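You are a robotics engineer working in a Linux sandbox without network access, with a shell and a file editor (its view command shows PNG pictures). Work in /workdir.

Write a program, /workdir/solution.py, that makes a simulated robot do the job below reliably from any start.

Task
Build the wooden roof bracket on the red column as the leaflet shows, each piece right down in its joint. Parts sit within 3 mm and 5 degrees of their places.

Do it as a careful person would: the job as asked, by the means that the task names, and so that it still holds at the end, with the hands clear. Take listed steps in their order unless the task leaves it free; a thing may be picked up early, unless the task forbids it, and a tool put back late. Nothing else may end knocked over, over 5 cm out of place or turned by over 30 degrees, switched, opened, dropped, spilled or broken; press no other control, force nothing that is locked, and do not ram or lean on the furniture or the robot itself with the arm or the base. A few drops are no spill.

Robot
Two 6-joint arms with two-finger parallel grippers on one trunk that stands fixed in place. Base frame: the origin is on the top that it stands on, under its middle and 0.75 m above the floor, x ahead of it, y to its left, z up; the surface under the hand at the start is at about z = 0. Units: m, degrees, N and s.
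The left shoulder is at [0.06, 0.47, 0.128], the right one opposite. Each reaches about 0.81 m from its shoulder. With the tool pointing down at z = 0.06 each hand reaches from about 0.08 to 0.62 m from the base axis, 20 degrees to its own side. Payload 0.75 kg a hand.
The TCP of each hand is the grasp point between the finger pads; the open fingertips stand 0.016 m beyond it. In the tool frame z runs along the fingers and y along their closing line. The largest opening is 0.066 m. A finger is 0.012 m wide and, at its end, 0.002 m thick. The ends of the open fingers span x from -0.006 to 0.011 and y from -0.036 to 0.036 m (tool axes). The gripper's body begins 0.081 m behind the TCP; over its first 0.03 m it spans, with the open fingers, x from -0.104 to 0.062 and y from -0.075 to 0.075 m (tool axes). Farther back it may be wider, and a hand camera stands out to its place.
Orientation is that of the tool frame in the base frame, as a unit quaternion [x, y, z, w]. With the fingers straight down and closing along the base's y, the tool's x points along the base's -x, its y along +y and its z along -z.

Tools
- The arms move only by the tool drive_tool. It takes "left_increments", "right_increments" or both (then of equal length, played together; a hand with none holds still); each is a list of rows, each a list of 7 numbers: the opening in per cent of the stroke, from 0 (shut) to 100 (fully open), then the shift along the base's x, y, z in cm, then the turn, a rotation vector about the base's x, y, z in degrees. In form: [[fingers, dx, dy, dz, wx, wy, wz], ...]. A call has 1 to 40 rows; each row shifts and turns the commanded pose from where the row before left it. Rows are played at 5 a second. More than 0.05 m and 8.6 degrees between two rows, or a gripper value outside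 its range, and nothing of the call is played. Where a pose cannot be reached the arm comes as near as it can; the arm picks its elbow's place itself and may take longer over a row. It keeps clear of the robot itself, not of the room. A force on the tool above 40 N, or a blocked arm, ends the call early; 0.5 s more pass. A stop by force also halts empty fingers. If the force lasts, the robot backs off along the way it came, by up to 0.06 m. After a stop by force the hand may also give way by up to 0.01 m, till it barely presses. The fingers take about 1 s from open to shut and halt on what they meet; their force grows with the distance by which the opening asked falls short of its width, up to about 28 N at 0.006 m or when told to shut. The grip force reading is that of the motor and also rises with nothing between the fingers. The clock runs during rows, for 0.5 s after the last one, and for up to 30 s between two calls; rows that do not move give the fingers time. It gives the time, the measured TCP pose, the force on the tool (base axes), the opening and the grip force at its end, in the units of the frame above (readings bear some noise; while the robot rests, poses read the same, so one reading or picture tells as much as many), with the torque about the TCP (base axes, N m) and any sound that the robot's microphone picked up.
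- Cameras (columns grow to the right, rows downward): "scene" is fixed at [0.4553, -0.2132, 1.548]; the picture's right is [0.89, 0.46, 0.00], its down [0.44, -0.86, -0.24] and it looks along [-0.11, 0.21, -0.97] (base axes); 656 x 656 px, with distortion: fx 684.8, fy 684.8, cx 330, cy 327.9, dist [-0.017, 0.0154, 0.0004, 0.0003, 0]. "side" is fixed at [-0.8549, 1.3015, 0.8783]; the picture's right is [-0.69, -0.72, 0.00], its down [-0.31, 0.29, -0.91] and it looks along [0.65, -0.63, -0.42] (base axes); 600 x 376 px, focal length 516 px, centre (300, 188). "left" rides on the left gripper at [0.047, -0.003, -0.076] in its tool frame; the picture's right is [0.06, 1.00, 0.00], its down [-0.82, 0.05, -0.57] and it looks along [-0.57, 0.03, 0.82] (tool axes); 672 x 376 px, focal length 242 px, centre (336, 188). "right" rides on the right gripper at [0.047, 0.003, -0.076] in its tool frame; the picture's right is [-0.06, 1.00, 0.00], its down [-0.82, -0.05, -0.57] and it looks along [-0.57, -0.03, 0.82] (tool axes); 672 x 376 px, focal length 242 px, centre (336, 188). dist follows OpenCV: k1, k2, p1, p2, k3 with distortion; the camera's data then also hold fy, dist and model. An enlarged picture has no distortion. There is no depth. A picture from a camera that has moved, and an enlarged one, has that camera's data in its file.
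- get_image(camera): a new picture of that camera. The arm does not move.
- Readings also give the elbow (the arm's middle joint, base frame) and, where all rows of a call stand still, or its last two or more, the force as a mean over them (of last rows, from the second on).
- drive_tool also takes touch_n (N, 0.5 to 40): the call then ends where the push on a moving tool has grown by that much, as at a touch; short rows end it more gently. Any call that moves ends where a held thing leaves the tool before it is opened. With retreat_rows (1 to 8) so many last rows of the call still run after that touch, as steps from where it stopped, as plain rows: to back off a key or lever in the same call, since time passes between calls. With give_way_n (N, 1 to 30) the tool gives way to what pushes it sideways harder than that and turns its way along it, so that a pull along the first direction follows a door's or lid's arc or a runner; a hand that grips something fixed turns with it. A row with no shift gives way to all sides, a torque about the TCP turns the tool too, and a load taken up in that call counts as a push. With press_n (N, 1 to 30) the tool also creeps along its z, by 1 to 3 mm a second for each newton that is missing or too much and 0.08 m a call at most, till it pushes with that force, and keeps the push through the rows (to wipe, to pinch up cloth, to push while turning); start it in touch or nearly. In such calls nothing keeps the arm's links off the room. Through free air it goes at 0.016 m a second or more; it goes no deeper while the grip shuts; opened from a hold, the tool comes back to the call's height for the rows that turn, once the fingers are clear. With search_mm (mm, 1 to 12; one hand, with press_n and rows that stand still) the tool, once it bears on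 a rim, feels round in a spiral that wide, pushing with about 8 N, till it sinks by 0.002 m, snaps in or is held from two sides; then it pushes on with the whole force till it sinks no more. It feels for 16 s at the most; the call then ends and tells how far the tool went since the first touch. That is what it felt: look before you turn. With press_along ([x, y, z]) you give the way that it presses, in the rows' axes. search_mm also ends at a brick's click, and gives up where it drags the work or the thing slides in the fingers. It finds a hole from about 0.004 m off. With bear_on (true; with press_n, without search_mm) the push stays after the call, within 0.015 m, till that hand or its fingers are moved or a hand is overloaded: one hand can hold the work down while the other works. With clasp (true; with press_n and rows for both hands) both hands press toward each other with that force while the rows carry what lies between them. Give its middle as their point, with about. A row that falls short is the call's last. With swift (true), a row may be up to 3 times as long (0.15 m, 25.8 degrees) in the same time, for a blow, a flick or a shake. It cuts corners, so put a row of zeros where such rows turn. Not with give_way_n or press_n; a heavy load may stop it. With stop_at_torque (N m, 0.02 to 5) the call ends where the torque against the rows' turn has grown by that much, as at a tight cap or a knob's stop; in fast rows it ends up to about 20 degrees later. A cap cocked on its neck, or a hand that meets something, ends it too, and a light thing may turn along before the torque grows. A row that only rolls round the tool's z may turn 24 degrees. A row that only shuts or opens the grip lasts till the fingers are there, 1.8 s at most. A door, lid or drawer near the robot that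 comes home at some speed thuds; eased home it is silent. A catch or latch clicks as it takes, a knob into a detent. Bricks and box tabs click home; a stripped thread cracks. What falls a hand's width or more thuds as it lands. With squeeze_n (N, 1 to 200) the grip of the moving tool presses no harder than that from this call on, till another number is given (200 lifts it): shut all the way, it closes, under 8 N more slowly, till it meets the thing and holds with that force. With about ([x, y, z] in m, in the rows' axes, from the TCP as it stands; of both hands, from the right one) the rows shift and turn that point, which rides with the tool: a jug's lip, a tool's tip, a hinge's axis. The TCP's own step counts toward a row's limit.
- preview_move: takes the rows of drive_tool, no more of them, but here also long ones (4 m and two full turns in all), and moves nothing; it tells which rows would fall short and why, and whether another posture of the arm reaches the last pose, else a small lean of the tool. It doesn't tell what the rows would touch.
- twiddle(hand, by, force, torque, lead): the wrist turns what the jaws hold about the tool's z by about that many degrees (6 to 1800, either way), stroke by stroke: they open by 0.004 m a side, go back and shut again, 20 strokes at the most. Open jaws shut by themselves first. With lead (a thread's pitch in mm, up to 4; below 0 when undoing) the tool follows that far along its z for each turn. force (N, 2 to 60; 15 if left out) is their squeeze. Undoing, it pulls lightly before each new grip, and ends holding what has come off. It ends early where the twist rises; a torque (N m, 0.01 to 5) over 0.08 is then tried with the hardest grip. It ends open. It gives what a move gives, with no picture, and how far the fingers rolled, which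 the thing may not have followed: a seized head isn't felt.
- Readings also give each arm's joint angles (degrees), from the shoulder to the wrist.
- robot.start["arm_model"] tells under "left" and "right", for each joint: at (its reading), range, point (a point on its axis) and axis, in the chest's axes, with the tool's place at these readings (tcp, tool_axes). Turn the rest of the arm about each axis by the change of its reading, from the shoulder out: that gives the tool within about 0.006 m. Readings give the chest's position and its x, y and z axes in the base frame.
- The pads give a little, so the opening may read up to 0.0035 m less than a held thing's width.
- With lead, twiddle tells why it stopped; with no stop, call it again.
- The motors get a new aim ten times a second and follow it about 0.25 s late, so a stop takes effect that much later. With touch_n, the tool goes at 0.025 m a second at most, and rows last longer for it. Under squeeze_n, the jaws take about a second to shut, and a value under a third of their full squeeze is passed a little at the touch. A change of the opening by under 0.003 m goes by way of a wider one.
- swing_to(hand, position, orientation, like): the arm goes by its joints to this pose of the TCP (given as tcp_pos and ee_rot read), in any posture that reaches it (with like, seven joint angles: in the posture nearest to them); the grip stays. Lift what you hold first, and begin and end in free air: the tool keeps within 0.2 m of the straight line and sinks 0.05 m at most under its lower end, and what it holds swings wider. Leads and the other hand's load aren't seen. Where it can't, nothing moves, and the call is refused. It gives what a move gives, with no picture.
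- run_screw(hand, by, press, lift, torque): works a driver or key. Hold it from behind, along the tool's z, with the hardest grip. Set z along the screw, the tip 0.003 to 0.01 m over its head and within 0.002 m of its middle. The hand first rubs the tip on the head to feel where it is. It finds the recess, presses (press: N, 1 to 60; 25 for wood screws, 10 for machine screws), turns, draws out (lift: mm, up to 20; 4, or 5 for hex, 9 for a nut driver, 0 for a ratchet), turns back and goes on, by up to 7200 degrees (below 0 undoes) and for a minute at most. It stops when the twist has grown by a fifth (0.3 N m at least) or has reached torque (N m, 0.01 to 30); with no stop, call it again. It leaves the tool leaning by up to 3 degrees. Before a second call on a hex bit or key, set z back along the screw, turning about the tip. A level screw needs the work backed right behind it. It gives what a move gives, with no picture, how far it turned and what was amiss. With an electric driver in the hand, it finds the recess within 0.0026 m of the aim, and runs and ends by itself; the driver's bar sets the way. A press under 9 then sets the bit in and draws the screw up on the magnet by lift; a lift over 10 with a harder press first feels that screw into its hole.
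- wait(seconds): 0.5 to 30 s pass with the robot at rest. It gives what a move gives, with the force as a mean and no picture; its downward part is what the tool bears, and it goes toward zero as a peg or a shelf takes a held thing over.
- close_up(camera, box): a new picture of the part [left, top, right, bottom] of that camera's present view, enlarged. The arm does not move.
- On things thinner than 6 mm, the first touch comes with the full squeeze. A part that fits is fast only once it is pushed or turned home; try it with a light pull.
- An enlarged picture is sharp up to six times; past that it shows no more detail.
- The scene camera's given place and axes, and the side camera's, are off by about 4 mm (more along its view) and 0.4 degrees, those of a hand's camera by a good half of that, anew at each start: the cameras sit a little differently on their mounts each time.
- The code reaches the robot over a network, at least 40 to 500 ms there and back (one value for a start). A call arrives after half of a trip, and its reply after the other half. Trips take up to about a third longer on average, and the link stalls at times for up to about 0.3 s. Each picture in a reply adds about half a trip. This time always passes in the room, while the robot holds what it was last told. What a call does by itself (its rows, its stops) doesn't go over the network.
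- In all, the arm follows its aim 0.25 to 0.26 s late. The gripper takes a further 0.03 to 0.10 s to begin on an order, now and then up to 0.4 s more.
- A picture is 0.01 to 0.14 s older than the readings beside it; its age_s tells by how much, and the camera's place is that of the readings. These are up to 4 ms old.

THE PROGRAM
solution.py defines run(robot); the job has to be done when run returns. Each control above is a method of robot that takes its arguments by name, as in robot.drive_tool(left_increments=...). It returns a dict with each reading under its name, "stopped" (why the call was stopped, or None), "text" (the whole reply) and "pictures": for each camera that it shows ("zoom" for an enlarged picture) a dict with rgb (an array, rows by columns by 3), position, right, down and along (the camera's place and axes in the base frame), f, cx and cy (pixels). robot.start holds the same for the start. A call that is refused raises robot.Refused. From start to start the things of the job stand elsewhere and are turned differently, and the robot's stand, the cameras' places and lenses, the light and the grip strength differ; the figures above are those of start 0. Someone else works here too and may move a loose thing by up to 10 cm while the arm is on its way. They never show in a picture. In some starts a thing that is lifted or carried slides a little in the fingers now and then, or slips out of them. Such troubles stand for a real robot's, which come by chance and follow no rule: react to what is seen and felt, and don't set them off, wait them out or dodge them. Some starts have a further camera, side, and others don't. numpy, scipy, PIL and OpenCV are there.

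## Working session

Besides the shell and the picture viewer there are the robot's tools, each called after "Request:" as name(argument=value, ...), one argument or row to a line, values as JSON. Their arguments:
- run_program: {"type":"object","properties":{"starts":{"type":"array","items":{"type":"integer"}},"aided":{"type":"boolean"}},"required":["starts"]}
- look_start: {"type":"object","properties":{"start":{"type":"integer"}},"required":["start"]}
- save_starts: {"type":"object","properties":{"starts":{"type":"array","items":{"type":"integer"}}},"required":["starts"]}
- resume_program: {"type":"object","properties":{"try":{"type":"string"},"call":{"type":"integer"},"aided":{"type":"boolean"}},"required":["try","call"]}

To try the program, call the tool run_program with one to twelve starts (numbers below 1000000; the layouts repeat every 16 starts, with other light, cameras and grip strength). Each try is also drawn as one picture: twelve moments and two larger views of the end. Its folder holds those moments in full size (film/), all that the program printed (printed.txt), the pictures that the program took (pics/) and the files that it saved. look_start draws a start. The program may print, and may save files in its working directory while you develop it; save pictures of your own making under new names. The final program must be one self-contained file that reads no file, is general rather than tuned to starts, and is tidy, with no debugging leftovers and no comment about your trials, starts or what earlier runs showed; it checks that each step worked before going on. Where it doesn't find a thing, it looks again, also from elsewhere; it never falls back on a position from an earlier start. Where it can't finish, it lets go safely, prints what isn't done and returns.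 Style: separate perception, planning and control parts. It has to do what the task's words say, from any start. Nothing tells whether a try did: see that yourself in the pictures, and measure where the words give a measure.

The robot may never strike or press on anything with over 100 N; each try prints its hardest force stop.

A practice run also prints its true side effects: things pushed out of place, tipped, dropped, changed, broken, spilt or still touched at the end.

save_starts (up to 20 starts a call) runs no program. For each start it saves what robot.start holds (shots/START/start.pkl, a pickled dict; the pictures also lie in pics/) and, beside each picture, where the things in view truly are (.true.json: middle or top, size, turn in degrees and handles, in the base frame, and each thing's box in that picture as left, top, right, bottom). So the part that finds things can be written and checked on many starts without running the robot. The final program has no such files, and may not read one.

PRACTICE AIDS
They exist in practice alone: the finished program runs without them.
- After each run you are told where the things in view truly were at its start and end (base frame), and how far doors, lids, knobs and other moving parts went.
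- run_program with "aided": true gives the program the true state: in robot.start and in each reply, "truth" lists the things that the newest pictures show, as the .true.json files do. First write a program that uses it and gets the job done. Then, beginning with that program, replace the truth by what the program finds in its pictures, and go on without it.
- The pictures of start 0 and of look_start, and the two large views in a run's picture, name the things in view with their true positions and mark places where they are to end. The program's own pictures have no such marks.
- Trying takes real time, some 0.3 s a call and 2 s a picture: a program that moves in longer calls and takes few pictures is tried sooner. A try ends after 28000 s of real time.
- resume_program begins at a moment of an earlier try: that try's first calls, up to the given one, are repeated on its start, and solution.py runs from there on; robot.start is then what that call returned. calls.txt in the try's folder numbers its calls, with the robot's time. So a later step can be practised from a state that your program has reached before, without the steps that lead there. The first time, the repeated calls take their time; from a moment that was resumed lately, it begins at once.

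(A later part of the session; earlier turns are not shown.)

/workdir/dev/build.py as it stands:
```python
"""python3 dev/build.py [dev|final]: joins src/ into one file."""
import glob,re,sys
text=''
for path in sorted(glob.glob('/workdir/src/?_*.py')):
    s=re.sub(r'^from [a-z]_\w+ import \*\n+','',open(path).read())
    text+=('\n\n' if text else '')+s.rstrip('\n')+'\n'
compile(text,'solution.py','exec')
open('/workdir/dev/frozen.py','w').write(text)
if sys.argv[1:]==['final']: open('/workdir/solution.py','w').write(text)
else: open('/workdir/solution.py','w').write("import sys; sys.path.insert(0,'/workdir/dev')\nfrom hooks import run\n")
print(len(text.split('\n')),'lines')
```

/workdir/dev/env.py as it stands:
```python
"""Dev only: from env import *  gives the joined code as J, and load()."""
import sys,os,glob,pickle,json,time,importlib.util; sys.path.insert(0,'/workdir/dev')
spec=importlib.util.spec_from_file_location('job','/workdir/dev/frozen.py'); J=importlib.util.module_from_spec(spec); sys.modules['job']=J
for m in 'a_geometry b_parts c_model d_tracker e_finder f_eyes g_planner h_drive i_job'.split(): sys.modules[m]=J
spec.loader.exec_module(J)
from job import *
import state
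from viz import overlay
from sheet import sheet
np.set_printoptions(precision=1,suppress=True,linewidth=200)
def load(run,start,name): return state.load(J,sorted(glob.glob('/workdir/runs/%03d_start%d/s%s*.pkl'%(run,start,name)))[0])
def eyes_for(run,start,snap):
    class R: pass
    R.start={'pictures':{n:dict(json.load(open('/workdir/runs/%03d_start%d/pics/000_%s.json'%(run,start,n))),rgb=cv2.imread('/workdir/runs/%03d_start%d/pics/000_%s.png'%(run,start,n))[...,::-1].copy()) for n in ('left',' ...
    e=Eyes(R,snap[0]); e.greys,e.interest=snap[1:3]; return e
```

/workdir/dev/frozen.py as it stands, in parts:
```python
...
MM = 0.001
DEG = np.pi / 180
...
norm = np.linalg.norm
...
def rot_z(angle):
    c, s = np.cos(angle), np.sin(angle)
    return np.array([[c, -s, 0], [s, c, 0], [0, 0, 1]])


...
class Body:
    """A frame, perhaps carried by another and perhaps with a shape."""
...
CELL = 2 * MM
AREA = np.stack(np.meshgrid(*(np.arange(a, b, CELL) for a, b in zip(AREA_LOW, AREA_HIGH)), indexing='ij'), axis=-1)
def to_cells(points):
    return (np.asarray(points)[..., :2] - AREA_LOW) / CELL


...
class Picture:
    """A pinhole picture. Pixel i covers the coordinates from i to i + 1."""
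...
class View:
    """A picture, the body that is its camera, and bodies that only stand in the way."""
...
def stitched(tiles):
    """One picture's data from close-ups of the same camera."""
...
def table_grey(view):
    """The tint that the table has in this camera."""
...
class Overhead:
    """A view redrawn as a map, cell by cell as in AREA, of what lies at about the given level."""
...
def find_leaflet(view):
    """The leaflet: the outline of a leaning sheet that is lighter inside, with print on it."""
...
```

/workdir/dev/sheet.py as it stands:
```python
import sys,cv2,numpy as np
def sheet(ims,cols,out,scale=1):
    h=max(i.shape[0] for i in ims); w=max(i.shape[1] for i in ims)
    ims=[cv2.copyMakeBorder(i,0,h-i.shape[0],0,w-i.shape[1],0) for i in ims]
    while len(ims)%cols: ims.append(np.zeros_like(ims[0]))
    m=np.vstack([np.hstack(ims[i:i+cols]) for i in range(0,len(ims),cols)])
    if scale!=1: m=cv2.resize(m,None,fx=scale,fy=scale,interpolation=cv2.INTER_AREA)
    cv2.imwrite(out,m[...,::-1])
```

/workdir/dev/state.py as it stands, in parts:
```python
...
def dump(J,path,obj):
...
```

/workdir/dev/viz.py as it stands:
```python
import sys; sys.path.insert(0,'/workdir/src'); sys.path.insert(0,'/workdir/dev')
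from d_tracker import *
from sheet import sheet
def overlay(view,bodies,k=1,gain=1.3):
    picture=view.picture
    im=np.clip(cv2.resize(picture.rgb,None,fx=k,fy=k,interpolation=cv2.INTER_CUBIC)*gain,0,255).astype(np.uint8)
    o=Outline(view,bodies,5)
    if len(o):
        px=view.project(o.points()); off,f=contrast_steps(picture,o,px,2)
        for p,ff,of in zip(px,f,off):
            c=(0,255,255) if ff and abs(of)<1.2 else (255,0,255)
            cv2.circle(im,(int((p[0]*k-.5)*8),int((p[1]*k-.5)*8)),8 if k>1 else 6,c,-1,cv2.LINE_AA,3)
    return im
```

```bash
cd /workdir; cat src/i_job.py
```

```text
from h_drive import *

# =============================================================================================
# Control: the job
# =============================================================================================


def tolerances(shift_mm, turn_degrees):
    return np.r_[np.array(shift_mm) * MM, np.array(turn_degrees) * DEG]


ROUGHLY = tolerances((2.0, 2.0, 3.0), (3, 4, 3))
FOR_GRASP = tolerances((1.5, 2.0, 1.3), (2.5, 4, 3))
FOR_BLOCK = tolerances((0.5, 0.5, 1.5), (1.2, 1.2, 1.5))
FOR_BAR = tolerances((0.55, 0.5, 1.5), (1.2, 0.7, 0.4))
SEATED = tolerances((2.0, 2.0, 1.2), (3.5, 3.5, 5))
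HOVER = 3 * MM       # how far above a joint a piece is lined up
ENGAGED = 3.5 * MM   # how far it then goes in before the next look
LET_GO = 1.5 * MM    # how far above its place it is let go, so that the hand does not bear on the bracket
PATIENCE = 8         # setbacks in a row after which the job is given up


class Insertion:
    """Brings a held piece down into its joint, watched by the hands' cameras."""

    def __init__(self, eyes, drive, hands, seat):
        self.eyes, self.drive, self.hands, self.seat = eyes, drive, hands, seat
        self.site, self.hand, self.piece = eyes.site, drive.hand, drive.hand.held
        self.radius = 70 * MM if seat.kind.is_bar else 45 * MM
        self.tolerance = FOR_BAR if seat.kind.is_bar else FOR_BLOCK
        self.aim_off = np.array([seat.lead, 0.0, 0.0])

    @property
    def target(self):
        return self.site.target(self.seat)

    @property
    def height(self):
        return apply(inverse(self.target), self.piece.world[:3, 3])[2]

    def posture(self, gate, height):
        """The posture, so far above a gate, from which the shoulder alone lowers the piece through it."""
        entering = shifted(self.target @ pose(self.aim_off), (gate - MM) * UP) @ inverse(self.piece.local)
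        return swung_up(self.hand, self.hand.joints_for(entering), height + MM)

    def look(self, fresh=()):
        """Updates the model, with a wider search if need be; False if piece or bracket are not made out."""
        needed = [self.site.built, [self.piece]]
        spot = self.target[:3, 3] + 12 * MM * UP
        if self.eyes.look(self.hands, spot, self.radius + 35 * MM * bool(fresh), fresh, needed):
            return True
        self.eyes.look_in_hand(self.hand)
        return bool(self.eyes.look(self.hands, spot, self.radius + 60 * MM, self.hands, needed))

    def line_up(self, gate):
        for tried in range(7):
            goal = self.hand.tool_at(self.posture(gate, HOVER)) @ self.piece.local
            error = self.drive.misfit(self.piece, goal, self.tolerance, on_arc=True)[0]
            if self.drive.within(error, 1.3 + 0.12 * tried):
                return True
            settled = self.drive.settle(self.piece, goal, self.tolerance, on_arc=True)
            if not self.look() or (tried > 2 and not settled):
                break
        return False

    def enter(self):
        """Takes the piece through its gates; False if it is caught at one."""
        gates = self.seat.gates
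        for gate, level in zip(gates, [below + HOVER for below in gates[1:]] + [gates[-1] - ENGAGED]):
            if not self.line_up(gate):
                return False
            self.drive.sink(self.piece, self.target[2, 3] + level, 7 * MM)
            if not self.look() or self.height > gate - 1.6 * MM:
                return False
        return True

    def finish(self):
        """Lowers the piece the rest of the way. A bar also turns the bracket square with the column."""
        if self.seat.kind.is_bar:
            self.drive.sink(self.piece, self.target[2, 3] + 3.5 * MM)
            square_on = pose(self.target[:3, 3] + 3 * MM * UP, (self.site.column.world @ self.seat.nominal)[:3, :3])
            error = step_between(square_on, self.piece.world)
            if abs(error[5]) > 0.8 * DEG or abs(error[0]) > 0.9 * MM:
                self.drive.settle(self.piece, square_on, 1.2 * FOR_BAR, tries=5)
                self.look()
        self.drive.sink(self.piece, self.target[2, 3] + LET_GO)


class Job:
    def __init__(self, robot):
        self.site = Site(robot.start)
        self.eyes = Eyes(robot, self.site)
        self.drives = {hand: Drive(robot, hand) for hand in self.site.hands}
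        self.random = np.random.default_rng(0)

    def build(self):
        site = self.site
        for hand in site.hands:
            self.eyes.calibrate(hand, *self.eyes.fingers_view(hand))
        self.eyes.suspect()
        self.attempt(self.take_stock)
        most, setbacks = 0, 0
        while site.empty and setbacks < PATIENCE:
            setbacks += not self.attempt(self.advance)
            if len(site.built) > most:
                most, setbacks = len(site.built), 0
        self.stand_clear()
        if site.empty:
            print('Not in place:', ', '.join(seat.kind.name for seat in site.empty))
        else:
            print('The bracket is built.')

    def attempt(self, step, *arguments):
        """Runs a step; after a setback the hands back off and the model is put right."""
        try:
            step(*arguments)
            return True
        except Setback as setback:
            print(f'Setback: {setback}.')
        for hand in self.site.hands:
            with suppress(Setback):
                self.back_off(hand)
        return False

    def advance(self):
        """Does the next thing that the state of the work calls for."""
        site, seat = self.site, self.site.empty[0]
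        hand = next((hand for hand in site.hands if hand.held), None)
        if site.lacking():
            self.take_stock()
            if site.lacking():
                self.eyes.suspect()
                raise Setback(f'no {site.lacking().name} is in sight')
        elif not hand:
            self.pick(plan_pick(site))
        elif hand.held.kind is seat.kind and (delivery := plan_delivery(site, hand, seat)):
            self.fit_in(hand, seat, delivery)
        else:
            self.put_down(hand)

    def stand_clear(self):
        for hand in self.site.hands:
            if hand.held:
                self.attempt(self.put_down, hand)
            self.attempt(self.rest, hand)

    # Getting about

    def travel(self, hand, goal, make_way=True):
        """Takes a hand to a posture; the other one makes way if it has to."""
        path = plan_path(self.site, hand, goal)
        if path is None and make_way:
            with suppress(Setback):
                self.rest(self.site.other(hand))
            path = plan_path(self.site, hand, goal)
        path = path or plan_path(self.site, hand, goal, growth=0.06)
        if path is None:
            hand.failures.append(goal)
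            raise Setback(f'the {hand.side} hand finds no way')
        self.drives[hand].follow(path[1:])
        hand.recall(goal)

    def rest(self, hand, heading=15 * DEG):
        goal = drawn_in(hand, hand.outward * heading)
        if norm(goal - hand.joints) > 5 * DEG:
            self.travel(hand, goal, make_way=False)

    def back_off(self, hand):
        """Notes a piece that has slipped out, and lifts a hand that is close to something."""
        site, drive = self.site, self.drives[hand]
        if hand.held and hand.opening < 8 * MM:
            self.eyes.lose(hand.give_up(), fallen=True)
        if not hand.held and drive.opening == 0:
            drive.grip(min(hand.opening + 14 * MM, STROKE))
        if site.column and Obstacles(site, hand).room(hand.joints, 10 * MM) < 10 * MM:
            drive.follow([lifted(hand, hand.joints, 30 * MM)], 0.01)

    def take_stock(self):
        """Looks for what is missing: first with the scene camera, then with the hands' own."""
        site = self.site
        for hand in site.hands:
            with suppress(Setback):
                self.rest(hand, 100 * DEG)
        self.eyes.survey()
        for _ in range(12):
            if not site.missing() or not self.eyes.interest.any():
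                break
            spot, options = plan_search(site, self.eyes.interest)
            self.eyes.tire_of(spot)
            for hand, joints in options[:1]:
                self.travel(hand, joints)
                self.eyes.search(hand, spot)

    # Taking and putting down

    def pick(self, plan):
        if not plan:
            raise Setback(f'no {self.site.empty[0].kind.name} can be reached')
        site, hand, piece = self.site, plan.hand, plan.piece
        drive, hold = self.drives[hand], inverse(piece.world) @ plan.frame @ plan.hold
        radius = np.inf if piece.kind.is_bar else 0.08

        def grasp(back=0.0):
            return nudged(piece.world @ hold, np.array([0, 0, -back, 0, 0, 0]))

        def fail(reason, fallen=False):
            hand.failures.append(hand.joints)
            self.eyes.lose(piece, fallen)
            raise Setback(f'the {piece.kind.name} {reason}')

        drive.opening = plan.manner.opening(piece.kind)
        self.travel(hand, hand.joints_for(grasp(STANDOFF)))
        if not self.eyes.look([hand], grasp()[:3, 3], radius, [hand], [[piece]]):
            fail('is not where it was')
        near = piece.solid.high[2] - apply(hold, PAD)[2] + 13 * MM
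        drive.follow([hand.joints_for(grasp(near))], 0.015)
        if not self.eyes.look([hand], grasp()[:3, 3], radius * 0.7, needed=[[piece]]):
            fail('is not where it was')
        neighbours = Obstacles(site, hand, [piece], give=plan.manner.give)
        if neighbours.room(hand.joints_for(grasp()), 0.0) < -2 * MM:
            hand.failures.append(hand.joints)
            raise Setback(f'there is no room for the fingers beside the {piece.kind.name}')
        drive.settle(hand.tool, grasp(near), ROUGHLY if plan.manner is EASY else FOR_GRASP, tries=6)
        drive.follow([hand.joints_for(grasp(MM))], 0.008)
        drive.settle(hand.tool, grasp(), FOR_GRASP, tries=4)
        if not drive.within(drive.misfit(hand.tool, grasp(), FOR_GRASP)[0], 2.5):
            hand.failures.append(hand.joints)
            raise Setback(f'the fingers do not get down beside the {piece.kind.name}')
        drive.grip(0.0)
        if abs(hand.opening - piece.kind.width) > 4 * MM:
            fail('was missed', fallen=True)
        site.loose.remove(piece)
        clear_of_rims = lifted(hand, hand.joints, 25 * MM)
        standing_back = hand.joints_for(grasp(STANDOFF))
        hand.take(piece)
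        drive.follow([clear_of_rims, standing_back], 0.015)
        self.eyes.look_in_hand(hand)

    def put_down(self, hand):
        site, drive, piece = self.site, self.drives[hand], hand.held
        plan = plan_relay(site, hand, piece, inverse(piece.local), site.seat_for(piece.kind))
        if not plan:
            raise Setback(f'there is no room to put the {piece.kind.name} down')
        self.travel(hand, hand.joints_for(shifted(plan.frame @ plan.hold, 45 * MM * UP)))
        self.eyes.look([hand], plan.frame[:3, 3], np.inf, [hand], [[piece]])
        drive.follow([hand.joints_for(shifted(plan.frame, 10 * MM * UP) @ inverse(piece.local))], 0.015)
        drive.sink(piece, -8 * MM, 4 * MM)
        site.loose.append(hand.give_up())
        piece.local = pose(piece.world[:3, 3] * [1, 1, 0], rot_z(yaw_of(piece.world)))
        drive.grip(EASY.opening(piece.kind))
        drive.follow([hand.joints_for(standing_off(hand.tool.world))], 0.015)

    # Fitting a piece into the bracket

    def fit_in(self, hand, seat, plan):
        site, drive, piece = self.site, self.drives[hand], hand.held
        turn = min(piece.kind.alike(np.eye(4)), key=lambda each: norm(site.target(seat) @ each - plan.frame))
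        piece.local = piece.local @ inverse(turn)
        insertion = Insertion(self.eyes, drive, [hand], seat)
        self.travel(hand, insertion.posture(seat.gates[0], 35 * MM))
        if not insertion.look([hand]):
            hand.failures.append(hand.joints)
            self.eyes.lose_bracket()
            drive.rise(50 * MM)
            raise Setback('the bracket is not where it was')
        if not plan_delivery(site, hand, seat) or hand.kinematics.leeway(insertion.posture(0.0, 0.0)) < -2 * DEG:
            raise Setback(f'the {piece.kind.name} has shifted in the fingers')
        watchers = self.post_watcher(hand, seat)
        insertion.hands += watchers
        for tried in range(3):
            drive.follow([insertion.posture(seat.gates[0], 11 * MM)], 0.01)
            if insertion.look(() if tried else watchers) and insertion.enter():
                break
            insertion.aim_off[:2] = self.random.normal((seat.lead, 0), 0.3 * MM)
        else:
            hand.failures.append(hand.joints)
            raise Setback(f'the {piece.kind.name} does not go into its joint')
        insertion.finish()
        seat.piece = hand.give_up()
        piece.hand_to(seat.carrier.piece)
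        drive.grip(EASY.opening(piece.kind))
        drive.rise(45 * MM)
        self.check_seated(insertion.hands, seat, insertion.radius + 15 * MM)

    def check_seated(self, hands, seat, radius):
        site, piece = self.site, seat.piece
        for wider in (1.0, 1.6):
            found = self.eyes.inspect(hands, seat, radius * wider).share(piece) > BORNE_OUT
            if found and np.all(np.abs(step_between(site.target(seat), piece.world)) < SEATED):
                return
        site.loose += site.vacate(seat)
        if not found:
            self.eyes.lose(piece, fallen=True)
        raise Setback(f'the {piece.kind.name} is not down in its joint')

    def post_watcher(self, holder, seat):
        """Brings the other hand to where it sees the joint from the side, if it can get there."""
        watcher = self.site.other(holder)
        self.drives[watcher].opening = STROKE
        for joints in plan_watch(self.site, holder, seat)[:4]:
            if path := plan_path(self.site, watcher, joints):
                self.drives[watcher].follow(path[1:])
                watcher.recall(joints)
                return [watcher]
        return []


def run(robot):
    Job(robot).build()
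```

```bash
cd /workdir; cat dev/test_find.py; cat dev/test_plan.py; cat dev/show.py; python3 - <<'E'
import json
t=json.load(open('shots/3/pics/000_scene.true.json')) if False else None
import glob
print(glob.glob('shots/3/*'),glob.glob('shots/3/*/*'))
E
```

```text
from viz import *
from d_finder import *
import pickle,glob,json,time
np.set_printoptions(precision=3,suppress=True,linewidth=220)
ims=[]
for f in sorted(glob.glob('/workdir/runs/01[67]_start*/out.pkl')):
    s=int(f.split('start')[1].split('/')[0])
    if len(sys.argv)>1 and str(s) not in sys.argv[1:]: continue
    o=pickle.load(open(f,'rb')); t0=time.time()
    truth=json.load(open(f'/workdir/shots/{s}/pics/000_scene.true.json'))['things']
    pic=Picture(stitched([d for b,d in o['tiles']]),np.zeros(2)); view=View(pic,Body(pic.camera),[])
    pic.grey=table_grey(view)
    leaf=find_leaflet(view); t1=time.time(); DEBUG.clear()
    found,ov=find_pieces(view,[COLUMN,LARGE,SMALL]+sum(BARS,[]),[leaf]); t2=time.time()
    err=[]; bad=[]; left=list(truth)
    for p in found:
        t=min(left,key=lambda t:norm(p.middle-t['centre'])); d=(p.middle-t['centre'])/MM; dy=wrap(yaw_of(p.world)-t['yaw']*DEG,2*np.pi/p.kind.symmetry)/DEG
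        if norm(d)>30 or p.kind.name not in t['name'] or abs(dy)>4: bad.append((p.kind.name,t['name'],d,round(dy)))
        else: err.append(np.r_[d,dy])
        if norm(d)<=30: left.remove(t)
    err=np.array(err); sh=[d[1] for d in DEBUG if d[1]>.45 and d[2]*d[3]>.6]
    print(s,'%.1f %.1f'%(t1-t0,t2-t1),leaf.world[:2,3],round(yaw_of(leaf.world)/DEG),'n',len(found),'minshare %.2f'%min(sh),'mincover %.2f'%min(d[2]*d[3] for d in DEBUG if d[1]>.45 and d[2]*d[3]>.6),'BAD',bad,'MISS',[(t['name'],t['centre'][:2]) for t in left],'REJ',[(d[0],np.round(d[1:4],2),d[4][:2]) for d in DEBUG if not(d[1]>.45 and d[2]*d[3]>.6)])
    im=overlay(view,found); cv2.polylines(im,[view.project(apply(leaf.world,SHEET)).astype(np.int32)],True,(255,0,0),4); ims.append(cv2.resize(im,(420,420),interpolation=cv2.INTER_AREA) if len(sys.argv)==1 else im)
sheet(ims,5 if len(sys.argv)==1 else 1,'/tmp/a.png')
import sys,pickle,json,time; sys.path.insert(0,'/workdir/src')
from g_planner import *
np.set_printoptions(precision=2,suppress=True,linewidth=200)
KINDS={k.name:k for k in [LARGE,SMALL]+sum(BARS,[])}
def truth_site(s):
    d=pickle.load(open(f'/workdir/shots/{s}/start.pkl','rb')); S=Site(d); seen=[]
    import glob
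    for s2 in (s%16,s%16+16):
      for f in glob.glob(f'/workdir/shots/{s2}/pics/*.true.json'):
        for t in json.load(open(f))['things']:
            if any(norm(np.array(t['centre'])-c)<.01 for c in seen): continue
            seen.append(np.array(t['centre'])); F=pose((*t['centre'][:2],t['foot_top_z'][0]),rot_z(t['yaw']*DEG))
            if t['name']=='model column': S.seats[0].piece=Piece(COLUMN,pose(F[:3,3],rot_z(90*DEG+wrap(t['yaw']*DEG,90*DEG))))
            elif t['name'] in KINDS: S.loose.append(Piece(KINDS[t['name']],F))
    S.rough[:]=0; S.located=True
    l=pickle.load(open('/workdir/dev/leaflets.pkl','rb'))[s%16]; S.leaflet=Body(pose((*l[:2],0),rot_z(l[2])),LEAFLET)
    return S
if __name__=='__main__':
  for s in map(int,sys.argv[1:]):
    S=truth_site(s); out=[]; t0=time.time()
    for h in S.hands: h.stand_at(h.kinematics.tool(drawn_in(h,h.outward*20*DEG)))
    print('start',s,len(S.loose),'missing',{k.name:v for k,v in S.missing().items()})
    for seat in S.seats[1:]:
        txt=''
        for _ in range(5):
            p=plan_pick(S)
            if not p: txt+='NOPICK'+str([(q.world[:3,3],yaw_of(q.world)/DEG,[round(best_reach(Obstacles(S,h,[q],False),q.kind,q.world,hold,True).cost,1) for h in S.hands for hold,c in holds(q.kind)]) for q in S.loose if q.kind is seat.kind]); break
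            h=p.hand; S.loose.remove(p.piece); h.held=p.piece; p.piece.carrier=h.tool; p.piece.local=inverse(p.hold); p.piece.hand_to(None); h.take(p.piece); p.hold=inverse(p.piece.local)
            txt+='%s%d/%d'%(h.side[0].upper(),round(np.arcsin(p.hold[0,2]+p.hold[1,2])/DEG),round(p.hold[0,3]/MM))+('X' if abs(p.hold[0,1])>.7 else '')
            d=p.piece.kind is seat.kind and plan_delivery(S,h,seat)
            if d:
                q0=h.joints; q=swung_up(h,h.joints_for(d.frame@d.hold),.04); h.stand_at(h.kinematics.tool(q)); w=plan_watch(S,h,seat); h.stand_at(h.kinematics.tool(q0))
                txt+='(%.1f)'%(p.cost); h.give_up(); break
            r=plan_relay(S,h,p.piece,p.hold,S.seat_for(p.piece.kind)); h.give_up(); p.piece.local=r.frame; S.loose.append(p.piece); txt+='>'
        seat.piece=Piece(seat.kind,seat.home); seat.piece.carrier=seat.carrier.piece
        out.append(txt)
    print('  ',' '.join(out),'%.0fs'%(time.time()-t0))
import sys,glob,cv2; sys.path.insert(0,'/workdir/dev')
from sheet import sheet
d=glob.glob('/workdir/runs/%03d_start%s'%(int(sys.argv[1].split(':')[0]),sys.argv[1].split(':')[1] if ':' in sys.argv[1] else '*'))[0]
ims=[]
for n in sys.argv[2:]:
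    for f in glob.glob(d+'/v%03d_*.jpg'%int(n)):
        im=cv2.imread(f)[...,::-1]
        if im.shape[0]>400: im=cv2.resize(im,None,fx=376/im.shape[0],fy=376/im.shape[0],interpolation=cv2.INTER_AREA)
        ims+=[im[:,i:i+672] for i in range(0,im.shape[1],672)]
sheet(ims,2,'/tmp/a.png',0.85 if len(ims)>4 else 1)
['shots/3/start.pkl', 'shots/3/pics'] ['shots/3/pics/000_scene.png', 'shots/3/pics/000_left.json', 'shots/3/pics/000_left.png', 'shots/3/pics/000_side.true.json', 'shots/3/pics/000_scene.json', 'shots/3/pics/000_scene.true.json', 'shots/3/pics/000_right.true.json', 'shots/3/pics/000_right.png', 'shots/3/pics/000_left.true.json', 'shots/3/pics/000_side.json', 'shots/3/pics/000_right.json', 'shots/3/pics/000_side.png']
```

```bash
cd /workdir; python3 - <<'E'
import json,glob
t=json.load(open('shots/14/pics/000_scene.true.json'))
print(t.keys())
for x in t['things']: print(x['name'],x['centre'],x.get('size'),x['yaw'],x['foot_top_z'])
for k in t:
    if k!='things': print(k,t[k])
print(sorted(glob.glob('runs/01[67]_start*/out.pkl')))
E
cat dev/sheet.py; cat dev/viz.py; ls /tmp/*.py
```

```text
dict_keys(['time_s', 'things'])
model column [0.21, 0.039, 0.047] [0.13, 0.13, 0.094] -156.0 [0.0, 0.094]
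large block [0.365, -0.341, 0.021] [0.056, 0.056, 0.033] 10.0 [0.004, 0.037]
short green arm [0.282, 0.514, 0.014] [0.124, 0.016, 0.028] -6.0 [0.0, 0.028]
short blue arm [0.297, 0.225, 0.018] [0.124, 0.016, 0.028] 1.0 [0.004, 0.032]
small block [0.416, -0.09, 0.01] [0.028, 0.028, 0.02] -75.0 [0.0, 0.02]
small block [0.126, -0.287, 0.01] [0.028, 0.028, 0.02] 74.0 [0.0, 0.02]
small block [0.247, -0.114, 0.01] [0.028, 0.028, 0.02] -7.0 [0.0, 0.02]
small block [0.257, -0.465, 0.01] [0.028, 0.028, 0.02] 81.0 [0.0, 0.02]
long green arm [0.297, 0.271, 0.018] [0.2, 0.016, 0.028] 1.0 [0.004, 0.032]
long blue arm [0.295, 0.409, 0.018] [0.2, 0.016, 0.028] 1.0 [0.004, 0.032]
small block [0.15, -0.368, 0.01] [0.028, 0.028, 0.02] -33.0 [0.0, 0.02]
small block [0.073, -0.122, 0.01] [0.028, 0.028, 0.02] -144.0 [0.0, 0.02]
small block [0.171, -0.1, 0.01] [0.028, 0.028, 0.02] 175.0 [0.0, 0.02]
small block [0.317, -0.48, 0.01] [0.028, 0.028, 0.02] 7.0 [0.0, 0.02]
green beam [0.298, 0.179, 0.015] [0.244, 0.016, 0.022] 1.0 [0.004, 0.026]
blue beam [0.296, 0.317, 0.015] [0.244, 0.016, 0.022] 1.0 [0.004, 0.026]
time_s 0.0
['runs/016_start23/out.pkl', 'runs/016_start24/out.pkl', 'runs/017_start0/out.pkl', 'runs/017_start1/out.pkl', 'runs/017_start10/out.pkl', 'runs/017_start2/out.pkl', 'runs/017_start27/out.pkl', 'runs/017_start28/out.pkl', 'runs/017_start29/out.pkl', 'runs/017_start3/out.pkl', 'runs/017_start4/out.pkl', 'runs/017_start5/out.pkl', 'runs/017_start6/out.pkl', 'runs/017_start9/out.pkl']
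import sys,cv2,numpy as np
def sheet(ims,cols,out,scale=1):
    h=max(i.shape[0] for i in ims); w=max(i.shape[1] for i in ims)
    ims=[cv2.copyMakeBorder(i,0,h-i.shape[0],0,w-i.shape[1],0) for i in ims]
    while len(ims)%cols: ims.append(np.zeros_like(ims[0]))
    m=np.vstack([np.hstack(ims[i:i+cols]) for i in range(0,len(ims),cols)])
    if scale!=1: m=cv2.resize(m,None,fx=scale,fy=scale,interpolation=cv2.INTER_AREA)
    cv2.imwrite(out,m[...,::-1])
import sys; sys.path.insert(0,'/workdir/src'); sys.path.insert(0,'/workdir/dev')
from d_tracker import *
from sheet import sheet
def overlay(view,bodies,k=1,gain=1.3):
    picture=view.picture
    im=np.clip(cv2.resize(picture.rgb,None,fx=k,fy=k,interpolation=cv2.INTER_CUBIC)*gain,0,255).astype(np.uint8)
    o=Outline(view,bodies,5)
    if len(o):
        px=view.project(o.points()); off,f=contrast_steps(picture,o,px,2)
        for p,ff,of in zip(px,f,off):
            c=(0,255,255) if ff and abs(of)<1.2 else (255,0,255)
            cv2.circle(im,(int((p[0]*k-.5)*8),int((p[1]*k-.5)*8)),8 if k>1 else 6,c,-1,cv2.LINE_AA,3)
    return im
/tmp/an.py
/tmp/an1.py
/tmp/an10.py
/tmp/an2.py
/tmp/an3.py
/tmp/an4.py
/tmp/an5.py
/tmp/an6.py
/tmp/an7.py
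/tmp/an8.py
/tmp/an9.py
/tmp/m.py
/tmp/m2.py
/tmp/t.py
/tmp/t2.py
```

View /workdir/shots/14/pics/000_scene.png

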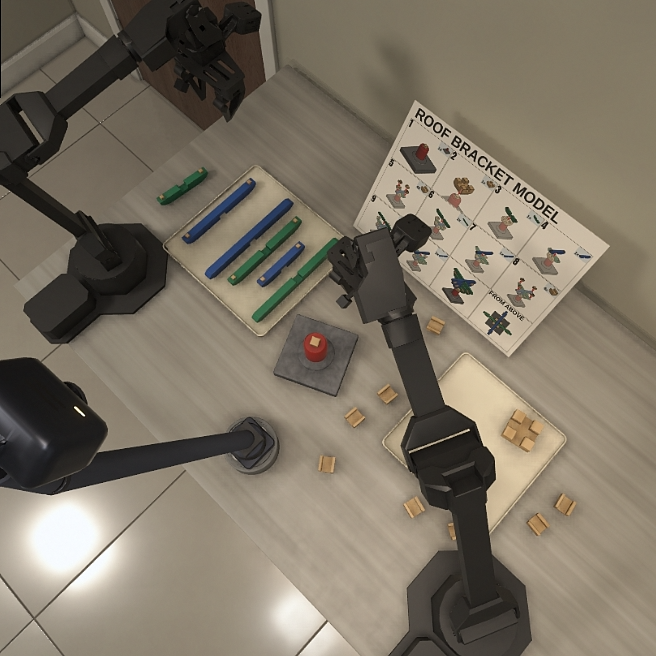

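```bash
cd /workdir; python3 dev/build.py; cat > /tmp/tray.py <<'E'
import sys; sys.path.insert(0,'/workdir/dev')
from env import *
maps={}
for f in sorted(glob.glob('/workdir/runs/01[67]_start*/out.pkl')):
    s=int(f.split('start')[1].split('/')[0]); o=pickle.load(open(f,'rb'))
    pic=Picture(stitched([d for b,d in o['tiles']])); view=View(pic,Body(pic.camera),[])
    pic.grey=table_grey(view); leaf=find_leaflet(view)
    ov=Overhead(view,[leaf],12*MM)
    maps[s]=(ov.light,ov.open,ov.lit,ov.coloured)
pickle.dump(maps,open('/tmp/maps.pkl','wb'))
ims=[]
for s,(light,op,lit,col) in maps.items():
    ims.append(np.dstack([np.clip(light*1.2,0,255).astype(np.uint8)]*3)[20:330,50:600])
sheet(ims,3,'/tmp/a.png',0.9)
print(list(maps))
E
python3 /tmp/tray.py
```

```text
2158 lines
[23, 24, 0, 1, 10, 2, 27, 28, 29, 3, 4, 5, 6, 9]
```

View /tmp/a.png

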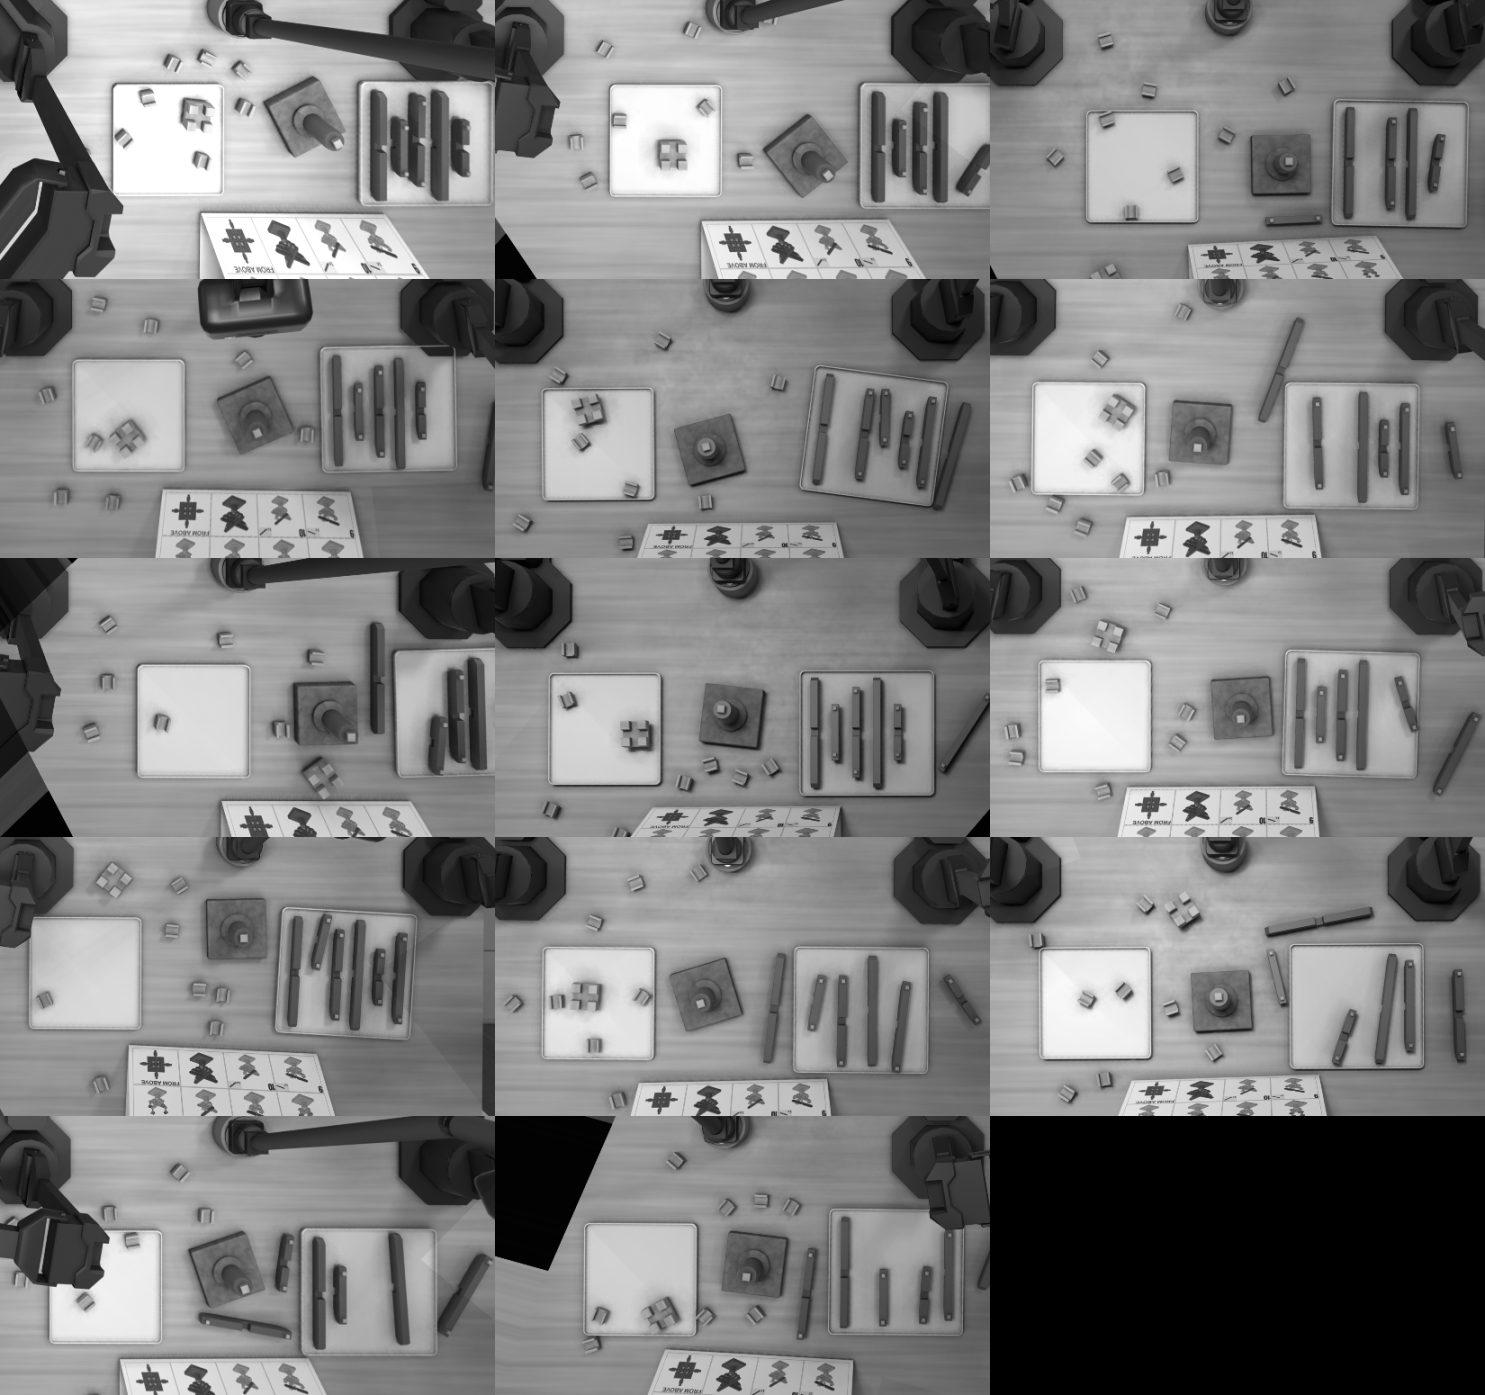

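```bash
cd /workdir; cat > /tmp/tray2.py <<'E'
import sys; sys.path.insert(0,'/workdir/dev')
from env import *
maps=pickle.load(open('/tmp/maps.pkl','rb'))
def find(light,lit,size):
    light=np.log(light+5).astype(np.float32); half=np.array(size)*MM/2; pad=int(norm(half)/CELL)+1
    sides=[]
    for axis,sign in itertools.product((0,1),(-1,1)):
        outer,inner=(np.roll(light,-sign*k,axis) for k in (3,-2))
        evidence=(np.clip(light-outer,-0.05,0.15)+np.clip(light-inner,-0.05,0.1))*lit
        line=np.roll(np.c_[np.full(20,sign),np.linspace(-.9,.9,20)],axis,1)*half
        sides.append((np.pad(evidence,pad),line))
    best=(-1,)
    for yaw in np.arange(-25,26)*DEG:
        scores=np.zeros_like(light)
        for evidence,line in sides:
            for i,j in np.round(line@rot_z(yaw)[:2,:2].T/CELL).astype(int)+pad:
                scores+=evidence[i:i+len(light),j:j+light.shape[1]]/80
        if scores.max()>best[0]: best=(scores.max(),AREA[np.unravel_index(scores.argmax(),scores.shape)],yaw)
    return best
ims=[]
for s,(light,op,lit,col) in maps.items():
    im=np.dstack([np.clip(light*1.2,0,255).astype(np.uint8)]*3).copy(); t=time.time(); out=[]
    for size in ((246.5,246.5),(277,297),(200,330)):
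        sc,p,yaw=find(light,lit,size); out.append('%.3f %s %d'%(sc,p*1000,round(yaw/DEG)))
        if size[0]>200:
            pts=np.array([(-1,-1),(-1,1),(1,1),(1,-1)])*np.array(size)*MM/2@rot_z(yaw)[:2,:2].T+p
            cv2.polylines(im,[np.round(to_cells(pts)[:,::-1]*16).astype(np.int32)],True,(255,0,0),1,cv2.LINE_AA,4)
    print(s,out,'%.1f'%(time.time()-t)); ims.append(im[20:330,50:600])
sheet(ims,3,'/tmp/a.png',0.9)
E
python3 /tmp/tray2.py
```

```text
23 ['0.164 [310. 450.] 0', '0.157 [298. 426.] 0', '0.129 [336. 410.] 0'] 2.9
24 ['0.164 [ 292. -140.] -1', '0.234 [304. 442.] 0', '0.122 [342. 458.] 0'] 2.9
0 ['0.216 [ 348. -182.] 0', '0.215 [342. 390.] -1', '0.113 [ 326. -142.] 0'] 3.5
1 ['0.183 [ 282. -236.] 0', '0.206 [268. 344.] 1', '0.122 [230. 326.] 1'] 3.1
10 ['0.167 [ 346. -292.] 1', '0.171 [326. 322.] -8', '0.127 [290. 342.] -7'] 3.1
2 ['0.189 [ 334. -304.] -1', '0.205 [350. 282.] -1', '0.115 [ 358. -262.] -1'] 3.3
27 ['0.232 [342. -90.] 0', '0.160 [322. 512.] 2', '0.111 [ 366. -130.] 0'] 3.0
28 ['0.164 [ 358. -278.] -1', '0.209 [368. 306.] 0', '0.120 [ 336. -236.] 0'] 2.9
29 ['0.134 [ 330. -288.] 0', '0.188 [326. 282.] -2', '0.114 [ 354. -248.] 0'] 2.9
3 ['0.164 [ 282. -332.] 0', '0.195 [282. 248.] -3', '0.113 [ 258. -372.] 0'] 2.8
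4 ['0.199 [ 348. -292.] -1', '0.194 [364. 292.] -1', '0.121 [402. 276.] -1'] 2.8
5 ['0.177 [ 348. -288.] 1', '0.233 [354. 294.] 0', '0.119 [316. 310.] 0'] 3.0
6 ['0.173 [ 360. -286.] 0', '0.207 [372. 300.] 0', '0.133 [410. 286.] 0'] 3.0
9 ['0.205 [ 342. -198.] 0', '0.199 [326. 370.] -1', '0.110 [364. 354.] -1'] 3.0
```

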